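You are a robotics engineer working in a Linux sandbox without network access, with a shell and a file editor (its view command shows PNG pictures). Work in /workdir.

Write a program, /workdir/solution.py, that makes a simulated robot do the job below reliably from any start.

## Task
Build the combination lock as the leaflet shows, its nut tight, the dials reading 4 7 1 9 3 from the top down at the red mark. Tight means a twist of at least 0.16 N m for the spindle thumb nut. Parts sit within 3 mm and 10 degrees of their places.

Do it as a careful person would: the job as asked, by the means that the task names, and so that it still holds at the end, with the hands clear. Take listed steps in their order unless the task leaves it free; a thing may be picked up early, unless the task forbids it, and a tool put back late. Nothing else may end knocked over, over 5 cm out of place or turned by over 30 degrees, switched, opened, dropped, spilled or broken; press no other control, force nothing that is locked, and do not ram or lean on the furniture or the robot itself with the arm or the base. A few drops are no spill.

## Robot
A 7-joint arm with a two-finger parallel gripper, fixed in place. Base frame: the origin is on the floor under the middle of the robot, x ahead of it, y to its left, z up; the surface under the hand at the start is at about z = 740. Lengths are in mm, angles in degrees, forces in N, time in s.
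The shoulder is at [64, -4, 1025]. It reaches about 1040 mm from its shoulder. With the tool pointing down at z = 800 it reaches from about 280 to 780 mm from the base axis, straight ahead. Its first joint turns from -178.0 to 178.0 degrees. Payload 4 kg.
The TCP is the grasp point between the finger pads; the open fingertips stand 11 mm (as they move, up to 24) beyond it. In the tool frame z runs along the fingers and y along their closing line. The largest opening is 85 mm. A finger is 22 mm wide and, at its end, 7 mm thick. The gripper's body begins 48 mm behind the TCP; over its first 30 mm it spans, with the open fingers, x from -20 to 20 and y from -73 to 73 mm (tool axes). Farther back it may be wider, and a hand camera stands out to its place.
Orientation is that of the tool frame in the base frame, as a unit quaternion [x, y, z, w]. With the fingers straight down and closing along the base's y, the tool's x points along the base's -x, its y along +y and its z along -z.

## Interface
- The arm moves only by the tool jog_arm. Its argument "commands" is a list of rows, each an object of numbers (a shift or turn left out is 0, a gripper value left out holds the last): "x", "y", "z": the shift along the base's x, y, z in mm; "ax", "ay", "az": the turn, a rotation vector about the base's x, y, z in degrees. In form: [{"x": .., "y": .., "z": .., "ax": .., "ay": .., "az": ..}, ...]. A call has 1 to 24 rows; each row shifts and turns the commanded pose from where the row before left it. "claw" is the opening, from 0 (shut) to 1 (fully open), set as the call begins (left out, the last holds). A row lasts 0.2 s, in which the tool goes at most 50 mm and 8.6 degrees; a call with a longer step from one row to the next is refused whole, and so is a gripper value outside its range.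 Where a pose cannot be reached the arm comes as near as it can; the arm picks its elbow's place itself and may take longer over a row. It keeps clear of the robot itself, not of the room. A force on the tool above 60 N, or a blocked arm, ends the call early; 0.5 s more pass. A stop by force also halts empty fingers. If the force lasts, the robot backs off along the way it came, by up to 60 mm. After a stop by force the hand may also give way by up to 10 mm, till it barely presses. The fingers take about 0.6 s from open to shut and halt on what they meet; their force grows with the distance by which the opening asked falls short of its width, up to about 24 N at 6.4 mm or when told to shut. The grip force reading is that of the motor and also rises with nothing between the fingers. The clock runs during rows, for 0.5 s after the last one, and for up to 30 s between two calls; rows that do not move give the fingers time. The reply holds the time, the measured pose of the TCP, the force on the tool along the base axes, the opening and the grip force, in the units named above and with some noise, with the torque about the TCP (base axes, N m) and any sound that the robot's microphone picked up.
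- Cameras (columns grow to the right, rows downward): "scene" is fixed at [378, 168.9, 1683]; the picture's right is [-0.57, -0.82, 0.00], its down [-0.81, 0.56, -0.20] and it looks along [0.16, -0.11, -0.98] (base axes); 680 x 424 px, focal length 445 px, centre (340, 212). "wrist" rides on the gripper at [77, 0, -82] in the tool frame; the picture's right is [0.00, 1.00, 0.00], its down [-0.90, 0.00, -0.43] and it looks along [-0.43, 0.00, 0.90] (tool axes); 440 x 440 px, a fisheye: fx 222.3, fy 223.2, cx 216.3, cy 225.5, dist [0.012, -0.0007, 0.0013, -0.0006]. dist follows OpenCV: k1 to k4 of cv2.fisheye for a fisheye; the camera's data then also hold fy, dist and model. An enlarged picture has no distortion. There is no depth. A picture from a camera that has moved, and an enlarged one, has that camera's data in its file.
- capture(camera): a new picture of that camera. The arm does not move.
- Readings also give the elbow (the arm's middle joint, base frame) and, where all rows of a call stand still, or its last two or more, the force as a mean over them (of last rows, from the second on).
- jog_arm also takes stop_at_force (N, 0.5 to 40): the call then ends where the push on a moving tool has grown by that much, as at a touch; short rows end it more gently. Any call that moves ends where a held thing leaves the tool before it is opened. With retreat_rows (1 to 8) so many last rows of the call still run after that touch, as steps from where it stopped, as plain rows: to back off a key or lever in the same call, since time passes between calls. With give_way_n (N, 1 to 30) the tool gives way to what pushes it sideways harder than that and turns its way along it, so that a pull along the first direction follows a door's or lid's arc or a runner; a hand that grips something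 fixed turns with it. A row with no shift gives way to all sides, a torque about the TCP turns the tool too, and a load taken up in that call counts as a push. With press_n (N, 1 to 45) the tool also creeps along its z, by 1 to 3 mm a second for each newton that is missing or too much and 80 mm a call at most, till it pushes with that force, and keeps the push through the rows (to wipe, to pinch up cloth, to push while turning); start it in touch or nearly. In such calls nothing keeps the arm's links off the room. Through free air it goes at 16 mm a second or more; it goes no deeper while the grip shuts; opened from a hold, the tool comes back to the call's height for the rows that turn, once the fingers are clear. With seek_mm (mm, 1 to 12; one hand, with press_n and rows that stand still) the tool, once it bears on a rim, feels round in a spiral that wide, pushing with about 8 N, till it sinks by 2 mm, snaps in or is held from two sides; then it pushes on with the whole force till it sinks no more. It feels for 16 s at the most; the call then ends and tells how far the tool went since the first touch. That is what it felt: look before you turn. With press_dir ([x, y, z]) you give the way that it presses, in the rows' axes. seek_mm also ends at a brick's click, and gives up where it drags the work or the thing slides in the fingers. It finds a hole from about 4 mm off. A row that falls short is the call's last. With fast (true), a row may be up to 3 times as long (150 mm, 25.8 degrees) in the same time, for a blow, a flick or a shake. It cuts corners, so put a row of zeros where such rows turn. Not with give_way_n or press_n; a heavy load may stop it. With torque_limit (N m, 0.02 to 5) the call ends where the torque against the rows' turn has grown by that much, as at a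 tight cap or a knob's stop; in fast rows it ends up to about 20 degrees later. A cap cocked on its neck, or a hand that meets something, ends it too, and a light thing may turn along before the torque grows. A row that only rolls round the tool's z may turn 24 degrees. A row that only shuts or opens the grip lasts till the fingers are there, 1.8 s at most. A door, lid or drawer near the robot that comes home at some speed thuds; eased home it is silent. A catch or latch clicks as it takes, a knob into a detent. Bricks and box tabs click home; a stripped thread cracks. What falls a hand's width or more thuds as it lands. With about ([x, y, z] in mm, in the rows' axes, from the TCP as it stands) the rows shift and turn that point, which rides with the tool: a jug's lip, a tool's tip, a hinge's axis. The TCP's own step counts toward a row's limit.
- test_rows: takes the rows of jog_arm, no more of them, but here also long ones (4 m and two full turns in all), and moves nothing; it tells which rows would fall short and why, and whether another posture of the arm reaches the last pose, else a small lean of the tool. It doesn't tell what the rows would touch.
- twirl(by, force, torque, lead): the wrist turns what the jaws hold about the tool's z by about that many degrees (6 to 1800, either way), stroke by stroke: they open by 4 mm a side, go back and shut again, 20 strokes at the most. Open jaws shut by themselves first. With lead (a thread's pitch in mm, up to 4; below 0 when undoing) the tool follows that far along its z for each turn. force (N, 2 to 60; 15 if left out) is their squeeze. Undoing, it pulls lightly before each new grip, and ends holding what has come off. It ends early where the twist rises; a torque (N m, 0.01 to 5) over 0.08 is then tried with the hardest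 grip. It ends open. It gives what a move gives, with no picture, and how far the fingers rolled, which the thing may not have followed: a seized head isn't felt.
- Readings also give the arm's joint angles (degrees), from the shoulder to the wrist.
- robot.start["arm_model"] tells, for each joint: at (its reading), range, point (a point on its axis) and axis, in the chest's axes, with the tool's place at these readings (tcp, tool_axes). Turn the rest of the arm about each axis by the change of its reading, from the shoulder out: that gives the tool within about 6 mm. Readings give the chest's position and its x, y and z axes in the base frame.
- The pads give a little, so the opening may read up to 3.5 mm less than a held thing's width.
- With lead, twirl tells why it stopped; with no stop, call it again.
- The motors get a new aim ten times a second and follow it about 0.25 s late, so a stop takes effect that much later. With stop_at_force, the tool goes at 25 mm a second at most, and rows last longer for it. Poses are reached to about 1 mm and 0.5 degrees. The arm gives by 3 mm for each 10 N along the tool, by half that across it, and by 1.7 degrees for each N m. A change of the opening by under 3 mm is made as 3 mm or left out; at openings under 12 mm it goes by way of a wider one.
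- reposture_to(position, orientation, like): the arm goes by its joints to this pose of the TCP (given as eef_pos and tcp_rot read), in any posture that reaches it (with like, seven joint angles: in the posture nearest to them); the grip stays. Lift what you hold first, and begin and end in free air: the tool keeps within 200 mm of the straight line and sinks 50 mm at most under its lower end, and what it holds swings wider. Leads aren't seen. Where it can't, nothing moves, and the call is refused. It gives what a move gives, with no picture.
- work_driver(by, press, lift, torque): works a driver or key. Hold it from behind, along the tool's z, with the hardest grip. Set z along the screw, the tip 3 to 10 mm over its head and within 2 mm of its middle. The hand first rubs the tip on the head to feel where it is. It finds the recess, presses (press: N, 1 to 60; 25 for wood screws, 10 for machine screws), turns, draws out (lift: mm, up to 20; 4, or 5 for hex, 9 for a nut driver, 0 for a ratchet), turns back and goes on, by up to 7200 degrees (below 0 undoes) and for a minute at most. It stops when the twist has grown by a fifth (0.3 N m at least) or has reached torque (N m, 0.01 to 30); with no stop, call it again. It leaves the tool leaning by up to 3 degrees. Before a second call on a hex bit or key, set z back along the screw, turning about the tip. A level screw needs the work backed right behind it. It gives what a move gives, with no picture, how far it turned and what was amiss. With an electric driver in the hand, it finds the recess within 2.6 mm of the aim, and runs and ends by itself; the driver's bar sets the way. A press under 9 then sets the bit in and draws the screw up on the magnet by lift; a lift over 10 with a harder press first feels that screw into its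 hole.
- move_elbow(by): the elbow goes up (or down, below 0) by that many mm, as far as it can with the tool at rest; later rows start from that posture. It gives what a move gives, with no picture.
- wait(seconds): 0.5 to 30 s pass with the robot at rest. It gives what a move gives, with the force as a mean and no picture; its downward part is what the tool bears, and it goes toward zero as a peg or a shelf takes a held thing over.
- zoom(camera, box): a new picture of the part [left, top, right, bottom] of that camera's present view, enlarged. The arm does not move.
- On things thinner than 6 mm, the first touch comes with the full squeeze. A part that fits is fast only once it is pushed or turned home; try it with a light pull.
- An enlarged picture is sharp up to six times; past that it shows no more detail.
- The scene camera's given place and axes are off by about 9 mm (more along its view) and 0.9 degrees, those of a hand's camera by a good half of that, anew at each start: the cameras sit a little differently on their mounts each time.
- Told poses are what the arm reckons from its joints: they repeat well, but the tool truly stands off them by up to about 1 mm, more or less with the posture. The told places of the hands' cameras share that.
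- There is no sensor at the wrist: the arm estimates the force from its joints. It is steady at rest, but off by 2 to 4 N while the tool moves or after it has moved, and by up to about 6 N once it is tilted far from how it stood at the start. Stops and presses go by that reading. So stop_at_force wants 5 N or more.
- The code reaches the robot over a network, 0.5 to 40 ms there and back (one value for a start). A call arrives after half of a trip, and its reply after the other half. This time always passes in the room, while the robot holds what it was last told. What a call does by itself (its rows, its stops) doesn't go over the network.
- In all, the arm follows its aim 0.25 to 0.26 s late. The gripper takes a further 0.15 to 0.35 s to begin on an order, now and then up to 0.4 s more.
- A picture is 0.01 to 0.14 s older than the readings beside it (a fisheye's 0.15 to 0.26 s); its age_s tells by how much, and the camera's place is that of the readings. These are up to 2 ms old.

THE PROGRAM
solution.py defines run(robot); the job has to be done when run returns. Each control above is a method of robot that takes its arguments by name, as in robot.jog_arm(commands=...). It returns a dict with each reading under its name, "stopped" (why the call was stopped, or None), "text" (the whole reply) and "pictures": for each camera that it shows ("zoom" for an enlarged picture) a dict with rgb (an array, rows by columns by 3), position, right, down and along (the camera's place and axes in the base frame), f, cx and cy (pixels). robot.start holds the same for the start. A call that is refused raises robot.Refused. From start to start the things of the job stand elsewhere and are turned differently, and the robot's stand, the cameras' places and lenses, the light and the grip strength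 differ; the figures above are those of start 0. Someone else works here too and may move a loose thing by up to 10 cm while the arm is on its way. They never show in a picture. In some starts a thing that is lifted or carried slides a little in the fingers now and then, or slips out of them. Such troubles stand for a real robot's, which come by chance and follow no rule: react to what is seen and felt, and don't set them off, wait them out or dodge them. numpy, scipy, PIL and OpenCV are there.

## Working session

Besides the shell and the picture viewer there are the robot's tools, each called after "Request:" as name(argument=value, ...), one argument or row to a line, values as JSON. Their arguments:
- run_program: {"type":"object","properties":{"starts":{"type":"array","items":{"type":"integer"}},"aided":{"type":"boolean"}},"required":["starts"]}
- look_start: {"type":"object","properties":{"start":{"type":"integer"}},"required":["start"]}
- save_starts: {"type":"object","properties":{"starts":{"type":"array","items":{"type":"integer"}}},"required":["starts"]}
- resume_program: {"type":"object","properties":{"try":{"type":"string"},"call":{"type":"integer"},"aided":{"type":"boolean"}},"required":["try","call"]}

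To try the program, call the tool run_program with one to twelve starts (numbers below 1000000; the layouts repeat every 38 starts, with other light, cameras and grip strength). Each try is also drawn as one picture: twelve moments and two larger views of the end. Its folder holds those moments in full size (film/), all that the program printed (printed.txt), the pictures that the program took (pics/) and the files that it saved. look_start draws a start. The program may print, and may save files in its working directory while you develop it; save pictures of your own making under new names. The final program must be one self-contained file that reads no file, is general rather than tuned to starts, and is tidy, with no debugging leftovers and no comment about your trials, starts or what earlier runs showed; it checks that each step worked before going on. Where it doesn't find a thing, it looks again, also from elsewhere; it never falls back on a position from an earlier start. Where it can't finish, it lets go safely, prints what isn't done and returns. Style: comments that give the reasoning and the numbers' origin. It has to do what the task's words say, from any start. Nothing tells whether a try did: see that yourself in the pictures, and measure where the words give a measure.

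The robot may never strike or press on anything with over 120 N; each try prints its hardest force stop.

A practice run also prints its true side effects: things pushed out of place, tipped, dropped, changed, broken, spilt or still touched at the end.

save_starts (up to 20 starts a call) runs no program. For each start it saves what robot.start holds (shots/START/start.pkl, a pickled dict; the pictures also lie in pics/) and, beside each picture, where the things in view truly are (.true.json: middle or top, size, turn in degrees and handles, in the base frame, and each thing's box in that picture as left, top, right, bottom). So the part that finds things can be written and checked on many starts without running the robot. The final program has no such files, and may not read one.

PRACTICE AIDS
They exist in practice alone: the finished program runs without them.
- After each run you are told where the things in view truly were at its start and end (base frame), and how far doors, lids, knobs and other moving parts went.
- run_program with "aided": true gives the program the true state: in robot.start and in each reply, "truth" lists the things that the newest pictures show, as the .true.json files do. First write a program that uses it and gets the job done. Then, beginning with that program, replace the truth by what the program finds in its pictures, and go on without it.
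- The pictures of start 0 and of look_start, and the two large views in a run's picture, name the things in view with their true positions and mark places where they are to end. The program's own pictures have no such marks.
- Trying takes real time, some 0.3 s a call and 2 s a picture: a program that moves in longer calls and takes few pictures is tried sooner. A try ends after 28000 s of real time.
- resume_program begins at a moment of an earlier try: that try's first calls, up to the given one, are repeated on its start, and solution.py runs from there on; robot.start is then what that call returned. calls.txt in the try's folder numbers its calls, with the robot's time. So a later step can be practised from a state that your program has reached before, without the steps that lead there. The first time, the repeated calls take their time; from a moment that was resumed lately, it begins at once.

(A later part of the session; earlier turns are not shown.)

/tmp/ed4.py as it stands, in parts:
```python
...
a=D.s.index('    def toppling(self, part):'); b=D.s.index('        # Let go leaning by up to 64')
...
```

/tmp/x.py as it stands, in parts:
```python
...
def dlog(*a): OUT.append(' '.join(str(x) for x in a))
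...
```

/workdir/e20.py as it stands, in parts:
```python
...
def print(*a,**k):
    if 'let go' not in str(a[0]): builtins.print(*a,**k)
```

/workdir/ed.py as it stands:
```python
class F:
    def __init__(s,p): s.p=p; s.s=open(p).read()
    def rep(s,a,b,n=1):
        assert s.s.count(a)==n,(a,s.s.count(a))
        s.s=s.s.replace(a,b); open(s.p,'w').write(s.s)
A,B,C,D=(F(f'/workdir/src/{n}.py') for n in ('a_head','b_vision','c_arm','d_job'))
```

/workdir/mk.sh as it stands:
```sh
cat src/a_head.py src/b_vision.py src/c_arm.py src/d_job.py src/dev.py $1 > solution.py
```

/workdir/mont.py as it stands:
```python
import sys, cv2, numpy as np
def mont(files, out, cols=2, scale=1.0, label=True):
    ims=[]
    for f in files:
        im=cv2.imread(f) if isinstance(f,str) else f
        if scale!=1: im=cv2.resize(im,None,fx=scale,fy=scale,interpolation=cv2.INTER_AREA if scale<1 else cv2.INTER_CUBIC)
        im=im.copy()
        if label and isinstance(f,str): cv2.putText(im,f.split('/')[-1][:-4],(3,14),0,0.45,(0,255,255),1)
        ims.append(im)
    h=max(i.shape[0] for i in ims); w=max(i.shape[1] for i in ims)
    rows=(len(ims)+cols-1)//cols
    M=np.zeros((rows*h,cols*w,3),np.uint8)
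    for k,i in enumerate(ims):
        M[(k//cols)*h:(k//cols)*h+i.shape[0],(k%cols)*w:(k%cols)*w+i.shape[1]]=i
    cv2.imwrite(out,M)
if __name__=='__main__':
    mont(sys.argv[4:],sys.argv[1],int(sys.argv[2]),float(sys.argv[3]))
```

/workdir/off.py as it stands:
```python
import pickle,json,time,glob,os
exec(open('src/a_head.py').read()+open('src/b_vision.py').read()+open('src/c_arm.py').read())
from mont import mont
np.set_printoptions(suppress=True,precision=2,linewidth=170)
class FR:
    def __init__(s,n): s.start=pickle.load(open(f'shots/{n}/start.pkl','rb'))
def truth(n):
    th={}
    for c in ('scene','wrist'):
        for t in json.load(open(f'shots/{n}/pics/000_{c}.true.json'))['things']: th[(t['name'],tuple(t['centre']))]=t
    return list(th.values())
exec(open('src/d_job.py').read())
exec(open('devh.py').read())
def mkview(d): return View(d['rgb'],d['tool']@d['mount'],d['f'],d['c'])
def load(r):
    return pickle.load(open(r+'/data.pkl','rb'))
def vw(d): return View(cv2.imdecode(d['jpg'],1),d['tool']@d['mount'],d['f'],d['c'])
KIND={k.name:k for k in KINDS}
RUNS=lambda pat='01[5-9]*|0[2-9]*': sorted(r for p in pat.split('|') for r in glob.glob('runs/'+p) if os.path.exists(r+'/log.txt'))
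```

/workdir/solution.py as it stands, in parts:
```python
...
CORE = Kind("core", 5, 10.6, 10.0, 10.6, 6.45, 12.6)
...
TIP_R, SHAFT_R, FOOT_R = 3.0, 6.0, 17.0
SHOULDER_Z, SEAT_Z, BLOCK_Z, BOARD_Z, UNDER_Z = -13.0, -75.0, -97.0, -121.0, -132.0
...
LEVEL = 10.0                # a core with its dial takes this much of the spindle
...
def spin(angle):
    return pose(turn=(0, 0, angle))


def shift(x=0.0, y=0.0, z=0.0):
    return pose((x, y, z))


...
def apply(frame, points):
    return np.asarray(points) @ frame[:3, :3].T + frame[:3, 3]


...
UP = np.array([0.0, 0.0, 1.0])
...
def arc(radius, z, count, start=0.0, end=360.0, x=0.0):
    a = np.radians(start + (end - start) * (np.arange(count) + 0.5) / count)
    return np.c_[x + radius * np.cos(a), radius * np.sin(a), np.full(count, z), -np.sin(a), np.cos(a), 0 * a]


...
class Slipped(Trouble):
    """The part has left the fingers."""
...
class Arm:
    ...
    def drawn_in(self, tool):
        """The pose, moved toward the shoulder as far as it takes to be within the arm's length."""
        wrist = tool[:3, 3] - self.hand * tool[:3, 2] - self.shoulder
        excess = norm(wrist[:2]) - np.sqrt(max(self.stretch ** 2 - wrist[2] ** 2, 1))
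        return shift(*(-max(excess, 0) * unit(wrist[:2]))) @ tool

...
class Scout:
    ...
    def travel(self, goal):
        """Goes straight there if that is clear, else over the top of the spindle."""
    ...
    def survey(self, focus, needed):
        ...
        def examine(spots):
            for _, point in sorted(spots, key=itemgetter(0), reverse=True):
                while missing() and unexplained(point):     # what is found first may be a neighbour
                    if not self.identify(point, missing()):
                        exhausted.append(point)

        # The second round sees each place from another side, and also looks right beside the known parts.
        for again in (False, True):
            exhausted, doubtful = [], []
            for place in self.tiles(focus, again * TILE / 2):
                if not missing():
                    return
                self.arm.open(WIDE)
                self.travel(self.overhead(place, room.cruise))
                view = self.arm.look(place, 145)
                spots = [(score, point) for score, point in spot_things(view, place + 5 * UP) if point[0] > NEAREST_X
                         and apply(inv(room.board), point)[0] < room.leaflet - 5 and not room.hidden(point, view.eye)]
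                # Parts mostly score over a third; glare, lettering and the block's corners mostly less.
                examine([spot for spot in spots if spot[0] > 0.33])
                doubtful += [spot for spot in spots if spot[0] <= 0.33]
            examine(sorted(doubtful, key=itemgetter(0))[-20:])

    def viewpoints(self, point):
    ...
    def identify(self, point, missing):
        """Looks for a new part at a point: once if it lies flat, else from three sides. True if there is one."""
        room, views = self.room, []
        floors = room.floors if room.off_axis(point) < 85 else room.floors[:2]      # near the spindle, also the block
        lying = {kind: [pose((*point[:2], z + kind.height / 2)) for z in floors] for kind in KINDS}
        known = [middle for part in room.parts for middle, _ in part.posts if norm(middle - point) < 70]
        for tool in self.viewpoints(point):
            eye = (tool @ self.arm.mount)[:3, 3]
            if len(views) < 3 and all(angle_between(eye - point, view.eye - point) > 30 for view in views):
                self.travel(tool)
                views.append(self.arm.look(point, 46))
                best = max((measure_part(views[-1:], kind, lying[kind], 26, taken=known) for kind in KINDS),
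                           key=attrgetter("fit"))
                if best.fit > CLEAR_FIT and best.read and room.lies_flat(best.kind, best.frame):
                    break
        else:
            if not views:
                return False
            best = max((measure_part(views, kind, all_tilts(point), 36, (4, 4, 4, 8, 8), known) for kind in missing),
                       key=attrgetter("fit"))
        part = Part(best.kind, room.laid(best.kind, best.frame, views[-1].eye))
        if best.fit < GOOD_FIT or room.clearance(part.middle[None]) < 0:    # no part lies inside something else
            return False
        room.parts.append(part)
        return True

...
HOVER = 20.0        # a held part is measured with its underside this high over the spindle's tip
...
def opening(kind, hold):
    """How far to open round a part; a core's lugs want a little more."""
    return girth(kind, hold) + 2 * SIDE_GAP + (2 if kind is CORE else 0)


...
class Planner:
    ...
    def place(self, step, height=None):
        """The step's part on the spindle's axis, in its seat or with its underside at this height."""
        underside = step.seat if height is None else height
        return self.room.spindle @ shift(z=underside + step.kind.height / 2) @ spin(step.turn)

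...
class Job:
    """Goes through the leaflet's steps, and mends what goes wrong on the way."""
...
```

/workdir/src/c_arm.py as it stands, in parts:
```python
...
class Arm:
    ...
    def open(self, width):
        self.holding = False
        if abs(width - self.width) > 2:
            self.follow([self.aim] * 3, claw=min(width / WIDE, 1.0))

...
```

```bash
cd /workdir; for s in 7 45 16; do echo == $s; grep "calibrate\|spindle_moved\|SHOVE\|RAISED" runs/027_start$s/log.txt | cut -c1-170; done; n=$(grep -n "SHOVE dial 5" runs/027_start16/log.txt | cut -d: -f1); sed -n "$n,\$p" runs/027_start16/log.txt | grep -v "^ *identify" | sed 's/ q \[.*\]//' | cut -c1-170 | head -50
```

```text
== 7
    calibrate [710.5 219.9 870.8] tilt 0.0 yaw 179.9 mount [ 74.95  -7.62 -78.33] [0.9s]
    calibrate [710.4 219.8 872.1] tilt 0.0 yaw 179.9 mount [ 74.98  -8.11 -79.31] [0.9s]
  spindle_moved False [1.9s]
SHOVE core 4 40 0 [ 1.2 23.6 -0.1] [-2.0, -18.5, 1.9] None
      calibrate [711.1 243.6 872.1] tilt 0.0 yaw 179.9 mount [ 74.8   -7.97 -79.5 ] [0.9s]
    spindle_moved True [2.0s]
SHOVE dial 5 (at 4) 42 0 [ 1.5 24.6  0. ] [-2.6, -18.4, 2.6] None
      calibrate [712.1 268.4 871.6] tilt 0.0 yaw -179.9 mount [ 74.72  -7.85 -78.87] [0.9s]
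    spindle_moved True [1.9s]
  put_on RAISED Trouble("the dial doesn't go down to its seat") | stopped: None w 32.4 at [678.2 255.4 920.7] t 856.3 [5.8, 44.2, -31.7, 75.4, 32.3, 46.0, 123.2]
== 45
    calibrate [710.4 220.2 872.3] tilt 0.0 yaw -179.8 mount [ 80.73  -5.99 -82.82] [0.9s]
  put_on RAISED Trouble('the dial has turned in the fingers') | stopped: None w 32.5 at [708.5 221.  918.1] t 160.6 [14.6, 63.2, -21.0, 26.6, 18.7, 91.8, 156.5]
  put_on RAISED Trouble('the dial has turned in the fingers') | stopped: None w 32.5 at [709.2 221.  917.2] t 200.2 [14.1, 63.2, -22.7, 27.1, 20.1, 91.3, 156.0]
    calibrate [710.5 220.2 872.1] tilt 0.0 yaw -179.5 mount [ 80.81  -6.24 -82.56] [0.9s]
  spindle_moved False [2.0s]
SHOVE core 4 40 0 [ 1.1 23.6  0. ] [-3.1, -15.9, 1.0] None
  set_down RAISED Slipped('the part slipped out of the fingers') | stopped: stopped in row 7: the held thing left the tool; the commanded pose is now the measured one w 0
      calibrate [711.2 244.  872.6] tilt 0.0 yaw -179.7 mount [ 80.95  -5.72 -82.83] [1.1s]
    spindle_moved True [2.1s]
  put_on RAISED Trouble("the core doesn't go down to its seat") | stopped: None w 20.7 at [675.1 230.6 920.2] t 573.3 [9.7, 40.3, -19.0, 78.5, 19.0, 41.8, 131.8]
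  set_down RAISED Slipped('the part slipped out of the fingers') | stopped: stopped in row 21: the held thing left the tool; the commanded pose is now the measured one w 
SHOVE dial 5 (at 4) 42 0 [ 0.7 22.9 -0.5] [-4.3, -20.6, 4.2] None
      calibrate [711.6 267.4 872.6] tilt 0.0 yaw -179.4 mount [ 81.23  -6.27 -82.8 ] [1.0s]
    spindle_moved True [2.0s]
  put_on RAISED Trouble("the dial doesn't go down to its seat") | stopped: None w 32.0 at [677.1 254.2 920.6] t 848.8 [5.8, 43.8, -31.2, 75.9, 31.8, 45.4, 123.1]
== 16
    calibrate [610.3 320.  871.8] tilt 0.0 yaw 179.9 mount [ 81.37   6.52 -78.23] [0.9s]
    calibrate [610.3 320.  871.8] tilt 0.0 yaw 179.8 mount [ 81.36   6.29 -78.56] [0.9s]
  spindle_moved False [1.8s]
SHOVE core 4 40 0 [ 1.  24.1  0.2] [-3.8, -19.0, 3.5] None
      calibrate [611.1 344.3 872.3] tilt 0.0 yaw 179.4 mount [ 81.49   6.49 -78.7 ] [0.9s]
    spindle_moved True [2.0s]
  put_on RAISED Trouble('the core has turned in the fingers') | stopped: None w 21.3 at [611.6 343.4 920. ] t 540.8 [18.2, 51.2, -23.4, 54.3, 9.9, 71.5, 54.3]
SHOVE dial 5 (at 4) 42 0 [ 2.7 31.3  0.2] [-0.9, -12.9, 1.5] None
      calibrate [612.1 375.8 871.9] tilt 0.0 yaw -179.5 mount [ 81.13   6.39 -78.42] [0.9s]
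    spindle_moved True [2.0s]
SHOVE dial 5 (at 4) 42 0 [ 2.7 31.3  0.2] [-0.9, -12.9, 1.5] None
  short [611.7 293.8 782.3] to [613.6 283.9 782. ] [1.4, -1.5, -1.8]  [34.4, 57.5, 14.1, 63.9, -13.5, 60.0, -109.9]
  survey 3 parts [0.0s]
choose dial 5 (at 4) [480.4 112.2 755.6] tilt 0.0 yaw 110.0 hold [ 3.   0.  22.1] pitch 10.0 roll -0.0 side -108 goes 2
    see#[83] dial [480.3 112.  755.8] tilt 1.0 yaw 110.3 fit 0.88 True [-0.1  0.2  0.2  0.9 -0.4  0.3]
  pick True w 32.5 t 717.5
    see#[84] dial [610.2 345.5 896.2] tilt 1.7 yaw 36.0 fit 0.77 True [-0.   0.4 -1.1  1.2 -1.1  0.7]
  put_on [ 2.8  0.1 23.2] pitch 10.0 roll -0.0 side -109 [0.2s]
    see#[85] dial [611.1 345.8 856. ] tilt 2.9 yaw 35.5 fit 0.14 False [ 0.9  1.2 14.3  2.2  2.   0. ]
    see#[86] dial [610.3 344.4 847.1] tilt 3.3 yaw 35.4 fit 0.01 False [-0.5  0.6  5.5 -1.7  2.8 -0. ]
    see#[87] dial [611.5 344.8 851.4] tilt 4.1 yaw 35.5 fit 0.15 False [ 0.7  0.2  9.8 -3.6 -1.9  0.1]
      calibrate [612.1 375.8 871.9] tilt 0.0 yaw -179.5 mount [ 81.13   6.39 -78.42] [0.9s]
    spindle_moved True [2.0s]
      see#[96] dial [611.3 375.1 840.7] tilt 1.2 yaw 36.5 fit 0.26 False [-1.1 -0.  -1.  -0.9 -0.8  0. ]
      see#[97] dial [611.3 375.6 840.8] tilt 0.3 yaw 36.5 fit 0.19 False [-0.8  0.4 -0.8  0.2  0.2  0. ]
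      see#[98] dial [611.4 374.8 840.6] tilt 0.8 yaw 36.5 fit 0.30 False [-1.1 -0.3 -1.1  0.5 -0.7 -0. ]
    inspect None [0.6s]
  inspect None [3.1s]
      see#[108] core [632.5 376.3 782.3] tilt 10.3 yaw 0.1 fit 0.50 False 
      see#[109] nut [631.1 384.5 768.8] tilt 4.3 yaw -0.0 fit 0.46 True 
      see#[123] nut [750.4 307.2 738.9] tilt 9.9 yaw -0.4 fit 0.48 True 
      see#[124] nut [748.2 308.  739.4] tilt 2.7 yaw 0.0 fit 0.46 True 
      see#[140] nut [748.3 315.1 735.5] tilt 4.0 yaw 0.0 fit 0.50 True 
      see#[142] nut [749.6 369.3 744.9] tilt 11.1 yaw -0.5 fit 0.47 True 
      see#[184] nut [748.1 306.5 737.1] tilt 13.6 yaw -0.6 fit 0.47 True 
      see#[202] dial [656.  412.  768.1] tilt 47.9 yaw 0.0 fit 0.57 False 
  survey 2 parts [100.9s]
  back_off 1439.3 [0.0s]
  back_off 1439.3 [0.0s]
```

View /workdir/runs/027_start16/film.png

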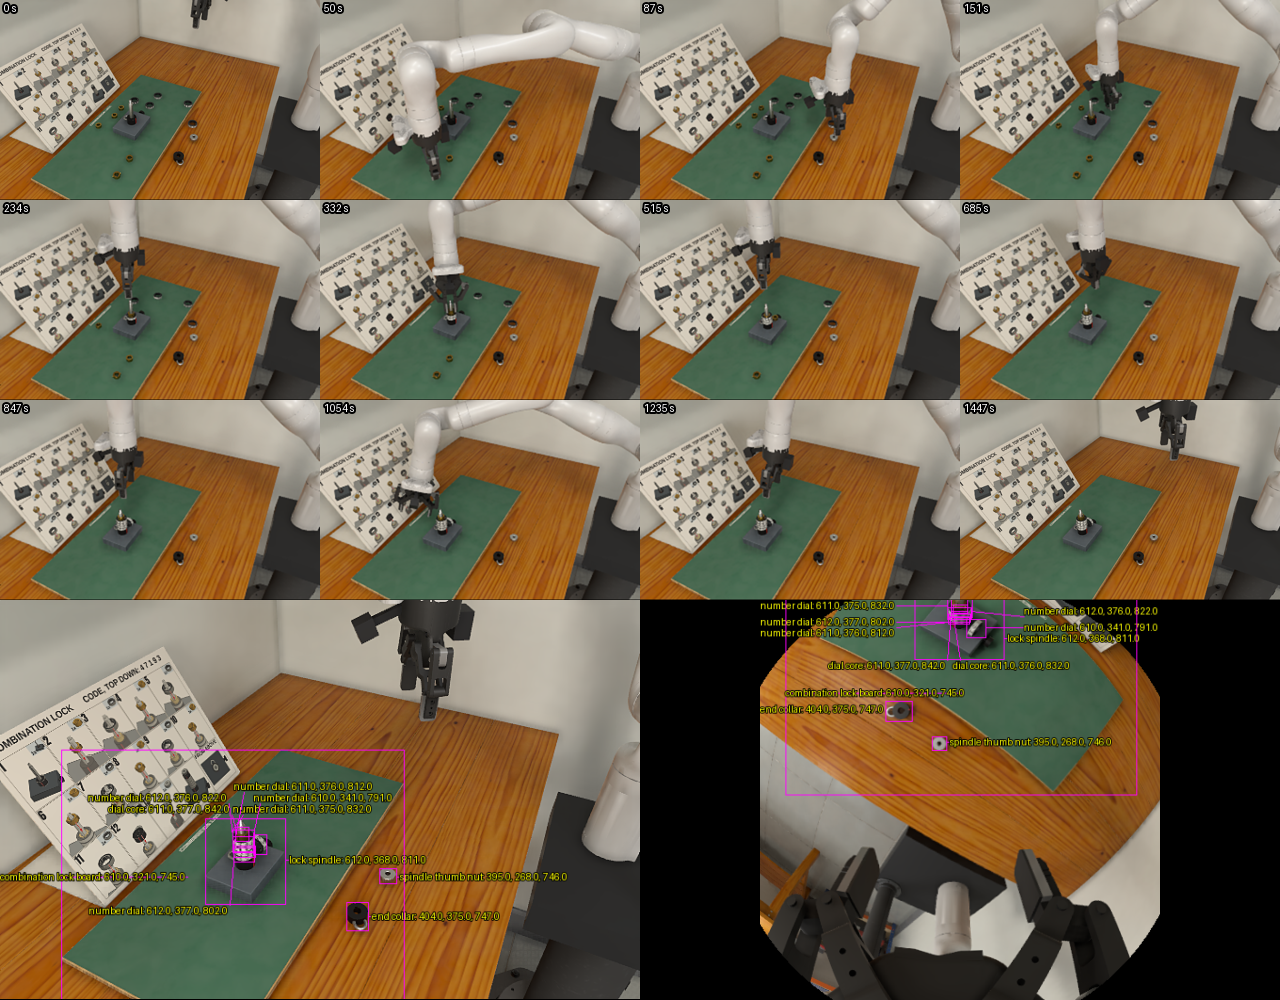

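```bash
cd /workdir; python - <<'E'
exec(open('off.py').read())
D=load('runs/027_start16'); P=np.array([610,341,791.])
for i,d in enumerate(D[:-1]):
    if i>98 and norm((d['P']-P)[:2])<(70 if d['tag']=='identify' else 130): print(i,d['tag'],d['P'].round(),[(c['kind'],c['views'],round(c['fit'],2)) for c in d['calls'] if not isinstance(c['guesses'],list)])
E
grep -n "identify" runs/027_start16/log.txt | tail -75 | cut -c1-60 | head -40
```

```text
99 survey [611. 344. 751.] []
100 survey [719. 344. 751.] []
104 identify [614. 318. 756.] []
105 identify [614. 318. 756.] []
106 identify [614. 318. 756.] [('dial', [104, 105, 106], 0.21)]
108 identify [640. 364. 756.] []
109 identify [640. 364. 756.] [('dial', [108, 109], 0.22)]
120 identify [581. 332. 756.] []
121 identify [581. 332. 756.] []
122 identify [581. 332. 756.] [('dial', [120, 121, 122], 0.23)]
132 identify [576. 347. 756.] []
133 identify [576. 347. 756.] []
134 identify [576. 347. 756.] [('dial', [132, 133, 134], 0.18)]
147 identify [644. 331. 756.] []
148 identify [644. 331. 756.] [('dial', [147, 148], 0.27)]
176 identify [619. 322. 756.] []
177 identify [619. 322. 756.] []
178 identify [619. 322. 756.] [('dial', [176, 177, 178], 0.14)]
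179 identify [604. 317. 756.] []
180 identify [604. 317. 756.] []
181 identify [604. 317. 756.] [('dial', [179, 180, 181], 0.19)]
188 identify [647. 332. 756.] []
189 identify [647. 332. 756.] [('dial', [188, 189], 0.29)]
6:    identify [539. 520. 756.] -> 1 [0.2s]
9:    identify [539. 450. 756.] -> 2 [0.2s]
12:    identify [700. 252. 756.] -> 3 [0.3s]
14:    identify [698. 302. 756.] -> 4 [0.2s]
18:    identify [402. 382. 756.] -> 5 [0.3s]
21:    identify [718. 373. 756.] -> 6 [0.3s]
26:    identify [607. 189. 756.] -> 7 [0.3s]
31:    identify [610. 122. 756.] -> 8 [0.3s]
35:    identify [678. 190. 756.] -> 9 [0.3s]
37:    identify [397. 267. 756.] -> 10 [0.3s]
41:    identify [476. 114. 756.] -> 11 [0.3s]
45:    identify [425. 201. 756.] -> 12 [0.3s]
118:    identify [596. 299. 756.] -> 6 [0.4s]
127:    identify [555. 230. 757.] -> 6 [0.3s]
175:    identify [614. 318. 756.] -> 2 [3.9s]
178:    identify [640. 364. 756.] -> 2 [2.6s]
179:    identify [581. 332. 756.] -> 2 [3.7s]
180:    identify [ 468. -396.  756.] -> 2 [0.0s]
183:    identify [747. 289. 756.] -> 2 [3.5s]
184:    identify [747. 309. 756.] -> 2 [3.6s]
185:    identify [505. -15. 756.] -> 2 [3.4s]
186:    identify [576. 347. 756.] -> 2 [4.0s]
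187:    identify [503. 650. 756.] -> 2 [3.5s]
189:    identify [747. 325. 756.] -> 2 [3.8s]
191:    identify [746. 367. 756.] -> 2 [3.7s]
192:    identify [469. 634. 756.] -> 2 [3.6s]
193:    identify [ 698. -389.  756.] -> 2 [0.0s]
194:    identify [644. 331. 756.] -> 2 [2.7s]
195:    identify [398. 267. 756.] -> 2 [4.1s]
196:    identify [413. 362. 756.] -> 2 [4.6s]
197:    identify [403. 376. 756.] -> 2 [4.5s]
198:    identify [580. 417. 756.] -> 2 [2.4s]
199:    identify [619. 322. 756.] -> 2 [3.9s]
200:    identify [604. 317. 756.] -> 2 [3.8s]
202:    identify [747. 287. 756.] -> 2 [3.4s]
203:    identify [746. 307. 756.] -> 2 [3.5s]
204:    identify [647. 332. 756.] -> 2 [2.7s]
205:    identify [ 588. -393.  756.] -> 2 [0.0s]
206:    identify [ 348. -395.  756.] -> 2 [0.0s]
207:    identify [745. 365. 756.] -> 2 [3.6s]
```

```bash
cd /workdir; cat > /tmp/e.py <<'E'
exec(open('ed.py').read())
D.rep('''            exhausted, doubtful = [], []
''','''            exhausted, doubtful = [], []
''')
D.rep('''            examine(sorted(doubtful, key=itemgetter(0))[-20:])
''','''            # On the block the spindle outshines small things, so the places round its foot get a look in any case.
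            ring = apply(room.spindle @ spin(again * 45), arc(FOOT_R + 2 * CORE.radius, BLOCK_Z + 8, 4)[:, :3])
            examine([(1, point) for point in ring] + sorted(doubtful, key=itemgetter(0))[-20:])
''')
D.rep('''        known = [middle for part in room.parts for middle, _ in part.posts if norm(middle - point) < 70]
''','''        known = [room.spindle[:3, 3] + z * UP for z in SEAT_Z + np.arange(0, room.stack + 1, LEVEL / 2)]
        known += [middle for part in room.parts for middle, _ in part.posts]
        known = [middle for middle in known if norm(middle - point) < 90]
''')
E
python /tmp/e.py; awk 'length>120{print FILENAME": "FNR}' src/[a-d]_*.py
cat > e22.py <<'E'
# some parts are let go once over the block
_put=Job.put_on; DROPPED=set(); RNG=[]
def put_on(job,step):
    arm,room=job.arm,job.room
    if not RNG: RNG.append(np.random.default_rng(int(abs(job.robot.start['pictures']['scene']['position'][0])*1000)))
    rng=RNG[0]
    if step.name in DROPPED or step.name[:6] not in ('core 2','dial 3','core 5','dial 5','end co'): return _put(job,step)
    DROPPED.add(step.name); a=rng.uniform(0,2*np.pi); d=np.array([np.cos(a),np.sin(a),0])
    P=room.spindle[:3,3]+d*rng.uniform(22,42)
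    tool=job.planner.place(step,HOVER)@inv(job.hold); tool=shift(*(P-room.spindle[:3,3])[:2])@tool
    job.scout.travel(arm.drawn_in(tool))
    dlog('DROP',step.name,'block',((arm.tool@job.hold)[:3,3]-room.spindle[:3,3]).round(),'t',arm.reading['clock'])
    arm.open(opening(step.kind,job.hold)); arm.open(0)
    raise Slipped('let go')
Job.put_on=put_on
import builtins
def print(*a,**k):
    if 'let go' not in str(a[0]): builtins.print(*a,**k)
E
cat devrun.py e22.py > /tmp/x.py; sh mk.sh /tmp/x.py; python -c "import ast;ast.parse(open('solution.py').read())"
```

```text
(no output)
```

Request:
run_program(
  starts=[0,2,9,16,44,47],
)

```text
start 0: the program ran to its end; ended at 2629 s after 1314 calls; force stops 0; side effects: none; picture: runs/028_start0/film.png
truly, at the start (base frame, mm): dial core middle [540.0, 250.0, 756.0], turned -70.0 degrees; number dial middle [416.0, 40.0, 745.0], turned -109.0 degrees; dial core middle [546.0, 293.0, 756.0], turned -26.0 degrees; number dial middle [538.0, -106.0, 756.0], turned -70.0 degrees; dial core middle [701.0, 44.0, 756.0], turned -136.0 degrees; number dial middle [591.0, 14.0, 756.0], turned 74.0 degrees; dial core middle [657.0, 262.0, 756.0], turned -67.0 degrees; number dial middle [604.0, -96.0, 756.0], turned -65.0 degrees; dial core middle [715.0, 102.0, 756.0], turned 114.0 degrees; number dial middle [678.0, -95.0, 756.0], turned 152.0 degrees; end collar middle [506.0, 191.0, 758.0], turned 135.0 degrees; spindle thumb nut middle [375.0, 157.0, 746.0], turned -4.0 degrees; lock spindle middle [610.0, 112.0, 811.0], turned -90.0 degrees; combination lock board middle [610.0, 120.0, 745.0], turned -90.0 degrees
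truly, at the end (base frame, mm): number dial middle [611.0, 121.0, 812.0], turned 111.0 degrees; dial core middle [610.0, 120.0, 832.0], turned -88.0 degrees; number dial middle [434.0, -247.0, 745.0], turned 152.0 degrees; dial core middle [677.0, 31.0, 762.0], turned -158.0 degrees; number dial middle [609.0, 121.0, 802.0], turned -36.0 degrees; number dial middle [610.0, 118.0, 837.0], turned -68.0 degrees; number dial middle [610.0, 121.0, 822.0], turned 45.0 degrees; end collar middle [515.0, 203.0, 758.0], turned 30.0 degrees; spindle thumb nut middle [375.0, 157.0, 746.0], turned -4.0 degrees; lock spindle middle [610.0, 112.0, 811.0], turned -90.0 degrees; combination lock board middle [610.0, 120.0, 745.0], turned -90.0 degrees
dial 5 (at 4): the dial can't be made out in the fingers
dial 5 (at 4): the dial can't be made out in the fingers
end collar: the part slipped out of the fingers
end collar: the part slipped out of the fingers
Stopped, end collar: too many tries. Not done: end collar, thumb nut

start 2: the program ran to its end; ended at 3279 s after 1495 calls; force stops 0; side effects: none; picture: runs/028_start2/film.png
truly, at the start (base frame, mm): dial core middle [590.0, 300.0, 756.0], turned -70.0 degrees; number dial middle [526.0, 51.0, 756.0], turned 25.0 degrees; dial core middle [598.0, 344.0, 756.0], turned -48.0 degrees; number dial middle [464.0, -78.0, 745.0], turned -136.0 degrees; dial core middle [788.0, 357.0, 756.0], turned 49.0 degrees; number dial middle [638.0, 36.0, 756.0], turned 139.0 degrees; dial core middle [740.0, 133.0, 756.0], turned 20.0 degrees; number dial middle [660.0, -30.0, 756.0], turned -50.0 degrees; dial core middle [788.0, 133.0, 756.0], turned 140.0 degrees; number dial middle [743.0, 25.0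, 756.0], turned -147.0 degrees; end collar middle [530.0, 237.0, 758.0], turned 47.0 degrees; spindle thumb nut middle [447.0, 115.0, 746.0], turned -122.0 degrees; lock spindle middle [660.0, 162.0, 811.0], turned -90.0 degrees; combination lock board middle [660.0, 170.0, 745.0], turned -90.0 degrees
truly, at the end (base frame, mm): number dial middle [604.0, 270.0, 767.0], turned 75.0 degrees; number dial middle [659.0, 170.0, 832.0], turned 180.0 degrees; dial core middle [660.0, 170.0, 832.0], turned -90.0 degrees; number dial middle [660.0, 171.0, 802.0], turned -36.0 degrees; number dial middle [661.0, 171.0, 822.0], turned 35.0 degrees; dial core middle [631.0, 146.0, 780.0], turned -91.0 degrees; number dial middle [660.0, 170.0, 812.0], turned 108.0 degrees; end collar middle [530.0, 237.0, 758.0], turned 47.0 degrees; spindle thumb nut middle [447.0, 115.0, 746.0], turned -122.0 degrees; lock spindle middle [660.0, 162.0, 811.0], turned -90.0 degrees; combination lock board middle [660.0, 170.0, 745.0], turned -90.0 degrees
core 5: the core isn't where it was
core 5: the core isn't where it was
core 5: the core isn't where it was
core 5: the core isn't where it was
core 5: the core isn't where it was
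core 5: the core isn't where it was
core 5: the core isn't where it was
core 5: the core isn't where it was
core 5: the core isn't where it was
core 5: the core isn't where it was
core 5: the core isn't where it was
core 5: the core isn't where it was
core 5: the core isn't where it was
core 5: the core isn't where it was
core 5: the core isn't where it was
core 5: the core isn't where it was
core 5: the core isn't where it was
core 5: the core isn't where it was
core 5: the core isn't where it was
core 5: the core isn't where it was
core 5: the core isn't where it was
Stopped, core 5: too many tries. Not done: core 5, dial 5 (at 4), end collar, thumb nut

start 9: the program ran to its end; ended at 4450 s after 1901 calls; force stops 0; side effects: none; picture: runs/028_start9/film.png
truly, at the start (base frame, mm): dial core middle [540.0, 350.0, 756.0], turned -70.0 degrees; number dial middle [364.0, 113.0, 745.0], turned -39.0 degrees; dial core middle [542.0, 395.0, 756.0], turned 120.0 degrees; number dial middle [465.0, -14.0, 756.0], turned -165.0 degrees; dial core middle [719.0, 288.0, 756.0], turned -31.0 degrees; number dial middle [604.0, 100.0, 756.0], turned -141.0 degrees; dial core middle [647.0, 368.0, 756.0], turned 93.0 degrees; number dial middle [610.0, 20.0, 756.0], turned -50.0 degrees; dial core middle [751.0, 127.0, 756.0], turned 13.0 degrees; number dial middle [680.0, 55.0, 756.0], turned -160.0 degrees; end collar middle [419.0, 314.0, 747.0], turned -134.0 degrees; spindle thumb nut middle [376.0, 202.0, 746.0], turned 131.0 degrees; lock spindle middle [610.0, 212.0, 811.0], turned -90.0 degrees; combination lock board middle [610.0, 220.0, 745.0], turned -90.0 degrees
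truly, at the end (base frame, mm): number dial middle [609.0, 220.0, 822.0], turned 36.0 degrees; dial core middle [611.0, 220.0, 842.0], turned 91.0 degrees; number dial middle [609.0, 220.0, 832.0], turned 179.0 degrees; number dial middle [611.0, 221.0, 802.0], turned -36.0 degrees; number dial middle [583.0, 244.0, 780.0], turned -70.0 degrees; dial core middle [610.0, 220.0, 832.0], turned -91.0 degrees; number dial middle [610.0, 221.0, 812.0], turned 109.0 degrees; end collar middle [419.0, 314.0, 747.0], turned -134.0 degrees; spindle thumb nut middle [376.0, 202.0, 746.0], turned 131.0 degrees; lock spindle middle [610.0, 212.0, 811.0], turned -90.0 degrees; combination lock board middle [610.0, 220.0, 745.0], turned -90.0 degrees
core 2: the core has turned in the fingers
dial 5 (at 4): the dial isn't where it was
dial 5 (at 4): the dial isn't where it was
dial 5 (at 4): the dial isn't where it was
dial 5 (at 4): the dial isn't where it was
dial 5 (at 4): the dial isn't where it was
dial 5 (at 4): the dial isn't where it was
dial 5 (at 4): the dial isn't where it was
dial 5 (at 4): the dial isn't where it was
dial 5 (at 4): the dial isn't where it was
dial 5 (at 4): the dial isn't where it was
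dial 5 (at 4): the dial isn't where it was
dial 5 (at 4): the dial isn't where it was
dial 5 (at 4): the dial isn't where it was
dial 5 (at 4): the dial isn't where it was
dial 5 (at 4): the dial isn't where it was
dial 5 (at 4): the dial isn't where it was
dial 5 (at 4): the dial isn't where it was
dial 5 (at 4): the dial isn't where it was
dial 5 (at 4): the dial isn't where it was
dial 5 (at 4): the dial isn't where it was
dial 5 (at 4): the dial isn't where it was
dial 5 (at 4): the dial isn't where it was
Stopped, dial 5 (at 4): too many tries. Not done: dial 5 (at 4), end collar, thumb nut

start 16: the program ran to its end; ended at 1791 s after 873 calls; force stops 0; side effects: none; picture: runs/028_start16/film.png
truly, at the start (base frame, mm): dial core middle [540.0, 450.0, 756.0], turned -70.0 degrees; number dial middle [425.0, 201.0, 745.0], turned 53.0 degrees; dial core middle [540.0, 520.0, 756.0], turned -125.0 degrees; number dial middle [480.0, 112.0, 756.0], turned 2.0 degrees; dial core middle [700.0, 254.0, 756.0], turned 90.0 degrees; number dial middle [610.0, 190.0, 756.0], turned 125.0 degrees; dial core middle [697.0, 304.0, 756.0], turned 74.0 degrees; number dial middle [610.0, 120.0, 756.0], turned -50.0 degrees; dial core middle [717.0, 374.0, 756.0], turned 124.0 degrees; number dial middle [679.0, 191.0, 756.0], turned 81.0 degrees; end collar middle [404.0, 375.0, 747.0], turned 37.0 degrees; spindle thumb nut middle [395.0, 268.0, 746.0], turned -176.0 degrees; lock spindle middle [610.0, 312.0, 811.0], turned -90.0 degrees
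truly, at the end (base frame, mm): number dial middle [611.0, 320.0, 822.0], turned 36.0 degrees; dial core middle [611.0, 320.0, 832.0], turned -90.0 degrees; number dial middle [611.0, 319.0, 832.0], turned 180.0 degrees; dial core middle [588.0, 289.0, 780.0], turned -77.0 degrees; number dial middle [610.0, 320.0, 802.0], turned -35.0 degrees; number dial middle [290.0, 518.0, 756.0], turned 145.0 degrees; number dial middle [611.0, 321.0, 812.0], turned 108.0 degrees; end collar middle [404.0, 375.0, 747.0], turned 37.0 degrees; spindle thumb nut middle [395.0, 268.0, 746.0], turned -176.0 degrees; lock spindle middle [610.0, 312.0, 811.0], turned -90.0 degrees; combination lock board middle [610.0, 320.0, 745.0], turned -90.0 degrees
core 5: the core isn't where it was
core 5: the core isn't where it was
core 5: the core isn't where it was
core 5: the core isn't where it was
core 5: the core isn't where it was
core 5: the core isn't where it was
core 5: the core isn't where it was
core 5: the core isn't where it was
core 5: the core isn't where it was
core 5: the core isn't where it was
core 5: the core isn't where it was
core 5: the core isn't where it was
core 5: the core isn't where it was
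core 5: the core isn't where it was
core 5: the core isn't where it was
core 5: the core isn't where it was
core 5: the core isn't where it was
core 5: the core isn't where it was
core 5: the core isn't where it was
core 5: the core isn't where it was
core 5: the core isn't where it was
core 5: the core isn't where it was
Stopped, core 5: too many tries. Not done: core 5, dial 5 (at 4), end collar, thumb nut

start 44: the program ran to its end; ended at 5460 s after 2485 calls; force stops 0; side effects: none; picture: runs/028_start44/film.png
truly, at the start (base frame, mm): dial core middle [540.0, 250.0, 756.0], turned -70.0 degrees; number dial middle [540.0, -10.0, 756.0], turned -90.0 degrees; dial core middle [540.0, 320.0, 756.0], turned -125.0 degrees; number dial middle [474.0, -92.0, 756.0], turned 133.0 degrees; dial core middle [778.0, 194.0, 745.0], turned -121.0 degrees; number dial middle [649.0, 14.0, 756.0], turned -169.0 degrees; dial core middle [718.0, 298.0, 756.0], turned 4.0 degrees; number dial middle [610.0, -80.0, 756.0], turned -50.0 degrees; dial core middle [704.0, 93.0, 756.0], turned -32.0 degrees; number dial middle [667.0, -80.0, 756.0], turned 8.0 degrees; end collar middle [521.0, 95.0, 758.0], turned -1.0 degrees; spindle thumb nut middle [464.0, 94.0, 757.0], turned 7.0 degrees
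truly, at the end (base frame, mm): dial core middle [621.0, 151.0, 780.0], turned -90.0 degrees; number dial middle [610.0, 120.0, 812.0], turned 107.0 degrees; number dial middle [474.0, -92.0, 756.0], turned 133.0 degrees; dial core middle [610.0, 120.0, 832.0], turned 89.0 degrees; number dial middle [610.0, 119.0, 802.0], turned -37.0 degrees; number dial middle [611.0, 120.0, 822.0], turned 36.0 degrees; number dial middle [610.0, 120.0, 832.0], turned 180.0 degrees; end collar middle [521.0, 95.0, 758.0], turned -1.0 degrees; spindle thumb nut middle [465.0, 94.0, 757.0], turned 7.0 degrees; lock spindle middle [610.0, 112.0, 811.0], turned -90.0 degrees; combination lock board middle [610.0, 120.0, 745.0], turned -90.0 degrees
Stopped, core 5: too many tries. Not done: core 5, dial 5 (at 4), end collar, thumb nut

start 47: the program ran to its end; ended at 1548 s after 647 calls; force stops 0; side effects: none; picture: runs/028_start47/film.png
truly, at the start (base frame, mm): dial core middle [540.0, 350.0, 756.0], turned -70.0 degrees; number dial middle [364.0, 113.0, 745.0], turned -39.0 degrees; dial core middle [542.0, 395.0, 756.0], turned 120.0 degrees; number dial middle [465.0, -14.0, 756.0], turned -165.0 degrees; dial core middle [719.0, 288.0, 756.0], turned -31.0 degrees; number dial middle [604.0, 100.0, 756.0], turned -141.0 degrees; dial core middle [647.0, 368.0, 756.0], turned 93.0 degrees; number dial middle [610.0, 20.0, 756.0], turned -50.0 degrees; dial core middle [751.0, 127.0, 756.0], turned 13.0 degrees; number dial middle [680.0, 55.0, 756.0], turned -160.0 degrees; end collar middle [419.0, 314.0, 747.0], turned -134.0 degrees; spindle thumb nut middle [376.0, 202.0, 746.0], turned 131.0 degrees
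truly, at the end (base frame, mm): number dial middle [611.0, 221.0, 832.0], turned -179.0 degrees; number dial middle [611.0, 221.0, 841.0], turned -75.0 degrees; number dial middle [610.0, 220.0, 802.0], turned -36.0 degrees; number dial middle [610.0, 220.0, 822.0], turned 35.0 degrees; number dial middle [611.0, 220.0, 812.0], turned 107.0 degrees; end collar middle [619.0, 221.0, 853.0], turned -89.0 degrees; spindle thumb nut middle [610.0, 220.0, 868.0], turned -83.0 degrees; lock spindle middle [610.0, 212.0, 811.0], turned -90.0 degrees; combination lock board middle [610.0, 220.0, 745.0], turned -90.0 degrees
The lock is built and its nut is tight.
```

```bash
cd /workdir; n=$(grep -n "^DROP dial 3" runs/028_start0/log.txt | cut -d: -f1); sed -n "$n,\$p" runs/028_start0/log.txt | grep -v "^ *identify" | grep -v "fit 0.[45]. \(True\|False\) $" | sed 's/ q \[.*\]//; s/ \[[0-9.]*s\]//; s/hold \[[^]]*\] //' | cut -c1-165 | head -120
```

```text
DROP dial 3 (at 1) block [-37.   5.  24.] t 566.6
  back_off 573.8
    see#[81] dial [609.  120.3 819.9] tilt 1.0 yaw 144.0 fit 0.18 False [ 1.1 -0.4 -1.2 -0.5 -0.8  0. ]
    see#[82] dial [608.5 120.3 820.4] tilt 1.6 yaw 143.9 fit 0.25 False [ 1.5 -0.  -0.7 -0.7  1.4 -0. ]
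    see#[83] dial [608.4 119.4 820.1] tilt 1.0 yaw 144.0 fit 0.24 False [ 1.1  0.7 -1.1  0.4  1.   0. ]
  inspect None
      see#[85] collar [511.8 196.2 757.5] tilt 0.4 yaw 46.1 fit 0.88 True 
      see#[86] dial [525.5 133.3 755.6] tilt 179.2 yaw 30.5 fit 0.81 True 
      see#[86] collar [523.3 132.5 750.2] tilt 1.8 yaw -0.0 fit 0.67 False 
      see#[106, 107] core [582.2 129.1 780.9] tilt 0.5 yaw 179.4 fit 0.68 True 
  survey 7 parts
choose dial 3 (at 1) [677.5 -95.4 755.1] tilt 0.0 yaw -100.2 pitch -0.0 roll -0.0 side 108 goes 2
    see#[108] dial [678.  -95.2 756.2] tilt 0.7 yaw -100.2 fit 0.85 True [-0.3  0.4  1.1 -0.5 -0.5 -0. ]
  pick True w 32.3 t 727.3
    see#[109] dial [611.  119.4 898.3] tilt 1.2 yaw 144.5 fit 0.76 True [ 0.  -0.6  1.7 -1.  -0.4  0.3]
  put_on [-0.5 -0.2 19. ] pitch 0.0 roll 0.0 side 108
    see#[110] dial [609.9 119.7 820.6] tilt 0.6 yaw 144.0 fit 0.75 True [-0.  -0.4 -0.5 -0.6  0.1  0. ]
  inspect [-0.  -0.4 -0.5 -0.6  0.1  0. ]
  survey 6 parts
choose core 4 [545.6 292.5 755.3] tilt 0.0 yaw -115.9 pitch -0.0 roll -0.0 side 90 goes 2
    see#[111] core [545.9 292.5 755.6] tilt 0.1 yaw -116.3 fit 0.92 True [-0.1  0.4  0.3 -0.1 -0.1 -0.4]
  pick True w 21.1 t 766.4
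    see#[112] core [610.  119.3 895.6] tilt 0.7 yaw -179.8 fit 0.84 True [-0.2  0.1 -0.3 -0.6 -0.   0. ]
  put_on [ 0.1 -0.2 21.6] pitch 0.0 roll 0.0 side 90
    see#[113] core [609.3 118.6 831.7] tilt 0.5 yaw -179.7 fit 0.58 True [ 0.4  0.8  0.4  0.1 -0.5  0.3]
  inspect [ 0.4  0.8  0.4  0.1 -0.5  0.3]
  survey 5 parts
choose dial 4 (at 7) [ 537.1 -106.2  755.1] tilt 0.0 yaw 39.0 pitch -0.0 roll -0.0 side -36 goes 2
    see#[114] dial [ 537.9 -106.2  756. ] tilt 0.7 yaw 38.8 fit 0.86 True [ 0.6 -0.5  0.9  0.1  0.7 -0.2]
  pick True w 32.3 t 798.4
    see#[115] dial [609.7 118.1 896.3] tilt 1.1 yaw -72.6 fit 0.80 True [ 0.1  0.1 -0.7  0.7  1.  -0.6]
  put_on [ 0.  -0.2 21.4] pitch 0.0 roll -0.0 side -35
    see#[116] dial [609.6 119.  831.6] tilt 0.5 yaw -71.2 fit 0.77 True [ 0.3 -0.2  0.4  0.4  0.3  0.9]
  inspect [ 0.3 -0.2  0.4  0.4  0.3  0.9]
  survey 4 parts
      calibrate [609.7 119.3 871.4] tilt 0.0 yaw 180.0 mount [ 76.59  -2.08 -79.58]
    spindle_moved False
  push core [582.8 128.8 779.3] tilt 0.0 yaw 179.4 by [-21. -35.   0.] lean 45
      see#[126] dial [525.5 133.  755.9] tilt 179.3 yaw 30.4 fit 0.83 True 
      see#[149] core [581.4 116.1 779.7] tilt 0.2 yaw -175.8 fit 0.90 True 
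  survey 4 parts
      calibrate [609.6 119.3 872. ] tilt 0.0 yaw 179.7 mount [ 76.16  -1.86 -80.03]
    spindle_moved False
  push core [581.4 116.4 779.3] tilt 0.0 yaw -175.8 by [-21. -35.   0.] lean 45
      see#[159] dial [525.3 132.8 755.9] tilt 179.1 yaw 29.9 fit 0.84 True 
      see#[182] core [581.1 113.2 779.9] tilt 1.0 yaw -172.3 fit 0.87 True 
  survey 4 parts
      calibrate [609.7 119.3 871.8] tilt 0.0 yaw -179.9 mount [ 76.42  -1.82 -79.72]
    spindle_moved False
  push core [581.3 113.5 779.3] tilt 0.0 yaw -172.3 by [-11. -40.   0.] lean 15
      see#[192] dial [525.3 132.9 755.4] tilt 178.6 yaw 29.9 fit 0.82 True 
      see#[192] collar [522.8 132.  749.4] tilt 2.4 yaw -0.0 fit 0.67 False 
      see#[195] core [577.1  83.6 779.4] tilt 0.6 yaw -152.2 fit 0.88 True 
  survey 4 parts
choose core 5 [577.2  83.6 779.3] tilt 0.0 yaw -152.2 pitch -10.0 roll -0.0 side -135 goes 2
    see#[196] core [577.   84.5 779.3] tilt 0.3 yaw -152.0 fit 0.88 True [-0.2 -0.8 -0.   0.3 -0.1  0.2]
  pick True w 21.1 t 1267.0
DROP core 5 block [-35. -11.  25.] t 1269.4
  back_off 1276.2
    see#[197] core [607.4 120.  864.5] tilt 0.4 yaw 69.3 fit 0.03 True [   2.3   -0.6   23.2    0.4   -0.2 -110.6]
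    see#[198] core [609.6 119.6 841.4] tilt 0.7 yaw 180.0 fit 0.08 False [ 0.1 -0.2  0.1  0.5  0.5  0. ]
    see#[199] core [610.7 118.6 839.8] tilt 0.7 yaw 180.0 fit 0.15 False [-1.   0.8 -1.5  0.4  0.6  0. ]
  inspect None
      see#[201] collar [511.8 196.4 757.4] tilt 0.3 yaw 45.9 fit 0.89 True 
      see#[202] dial [525.8 133.2 756. ] tilt 179.6 yaw 29.7 fit 0.83 True 
      see#[202] collar [523.8 132.6 751. ] tilt 1.1 yaw -0.0 fit 0.71 False 
      see#[227] core [570.7 107.  778.1] tilt 1.8 yaw 179.3 fit 0.86 True 
  survey 4 parts
choose core 5 [570.2 106.5 779.3] tilt 0.0 yaw 179.3 pitch -10.0 roll -0.0 side -171 goes 0
    see#[228] core [570.6 107.1 780. ] tilt 0.4 yaw -179.6 fit 0.78 True [-0.3 -0.7  0.7  0.1  0.4  1.1]
  pick True w 25.3 t 1452.6
      see#[229] core [510.   29.  754.9] tilt 1.4 yaw -60.3 fit 0.88 True 
      see#[229] nut [511.2  26.5 745.6] tilt 5.2 yaw 0.0 fit 0.66 True 
  set_down 
  survey 4 parts
choose core 5 [509.8  29.2 755.3] tilt 0.0 yaw -60.3 pitch -0.0 roll -0.0 side 90 goes 2
    see#[230] core [510.1  29.5 755.8] tilt 0.4 yaw -60.5 fit 0.93 True [-0.2  0.4  0.5 -0.3 -0.1 -0.2]
  pick True w 21.1 t 1484.6
    see#[231] core [609.9 119.4 897.6] tilt 0.7 yaw 179.7 fit 0.87 True [-0.1 -0.1  1.2 -0.4  0.6 -0.8]
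  put_on [-0.1 -0.1 20.1] pitch 0.0 roll -0.0 side 91
    see#[232] core [609.5 119.2 840.9] tilt 0.5 yaw 180.0 fit 0.65 False [ 0.2  0.2 -0.4 -0.5 -0.2  0. ]
  inspect [ 0.2  0.2 -0.4 -0.5 -0.2  0. ]
  survey 3 parts
choose dial 5 (at 4) [525.3 133.  755.1] tilt 180.0 yaw 29.7 pitch -142.0 roll 0.0 side -108 goes 0
    see#[233] dial [526.1 132.1 755.2] tilt 179.1 yaw 30.2 fit 0.84 True [ 0.2  1.1 -0.1 -0.9  0.1 -0.5]
  pick True w 32.3 t 1525.1
      see#[234, 235, 236] dial [505.9  28.4 766.7] tilt 90.2 yaw 12.5 fit 0.89 True 
  set_down 
  survey 3 parts
  push dial [505.9  28.4 766.7] tilt 90.2 yaw 12.5 by [  5. -23.   0.] lean 0
      see#[238] dial [511.2   7.5 756. ] tilt 0.7 yaw 12.8 fit 0.85 True 
  survey 3 parts
choose dial 5 (at 4) [510.6   7.5 755.1] tilt 0.0 yaw 12.8 pitch 10.0 roll -0.0 side 0 goes 2
    see#[239] dial [510.9   7.3 755.2] tilt 0.6 yaw 12.3 fit 0.88 True [ 0.2 -0.3  0.1 -0.2  0.6 -0.5]
  pick True w 32.3 t 1597.8
DROP dial 5 (at 4) block [18. 32. 25.] t 1600.8
  back_off 1608.0
    see#[240] dial [609.9 119.6 839.8] tilt 0.8 yaw 36.0 fit 0.24 False [ 0.3  0.  -1.3  0.2 -0.8 -0. ]
    see#[241] dial [610.6 119.1 840.1] tilt 1.2 yaw 36.0 fit 0.21 False [ 0.6 -0.7 -1.  -1.   0.8 -0. ]
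    see#[242] dial [609.9 119.8 840.1] tilt 0.4 yaw 36.0 fit 0.25 False [ 0.4  0.2 -1.   0.4 -0.2 -0. ]
  inspect None
      see#[244] collar [512.2 196.6 757.5] tilt 0.3 yaw 45.4 fit 0.88 True 
      see#[268] dial [627.7 151.7 779.4] tilt 0.6 yaw 35.3 fit 0.88 True 
  survey 3 parts
choose dial 5 (at 4) [627.5 151.6 779.1] tilt 0.0 yaw 35.3 pitch 10.0 roll -0.0 side 36 goes 2
    see#[269] dial [627.8 151.7 779.5] tilt 0.9 yaw 36.1 fit 0.81 True [ 0.2 -0.1  0.4 -0.7  0.5  0.8]
  pick True w 32.3 t 1758.0
    see#[270] dial [608.3 123.  891.9] tilt 10.9 yaw 35.7 fit 0.24 False [ 1.4  3.6 -3.8  5.4 -9.6 -0.6]
  put_on RAISED Trouble("the dial can't be made out in the fingers") | stopped: None w 32.3 at [609.7 120.1 918. ] t 1759.9 [7.8, 46.1, -18.9, 63.9, 21.4, 79.2, 44.9
  back_off 1761.1
    see#[271] dial [608.6 123.8 892.8] tilt 11.0 yaw 35.7 fit 0.26 False [ 1.5  3.7 -3.7  5.4 -9.7 -0.6]
  put_on RAISED Trouble("the dial can't be made out in the fingers") | stopped: None w 32.3 at [610.  120.8 918.8] t 1762.6 [7.9, 46.1, -18.8, 63.7, 21.3, 79.4, 44.9
  back_off 1763.8
    short [600.7 255.4 792.6] to [600.5 254.9 776.4] [2.6, -1.2, 1.1]  [21.8, 61.3, -11.1, 54.3, 11.6, 75.3, 3.9]
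      see#[272] dial [615.9 267.6 749.5] tilt 8.8 yaw -47.5 fit 0.62 True 
      see#[273] dial [619.2 268.8 755.5] tilt 0.9 yaw -1.1 fit 0.91 True 
      see#[273] collar [619.4 268.6 753.2] tilt 1.5 yaw 0.0 fit 0.69 False 
  set_down 
  survey 3 parts
choose dial 5 (at 4) [619.4 268.6 755.1] tilt 0.0 yaw -1.1 pitch -0.0 roll -0.0 side 36 goes 2
```

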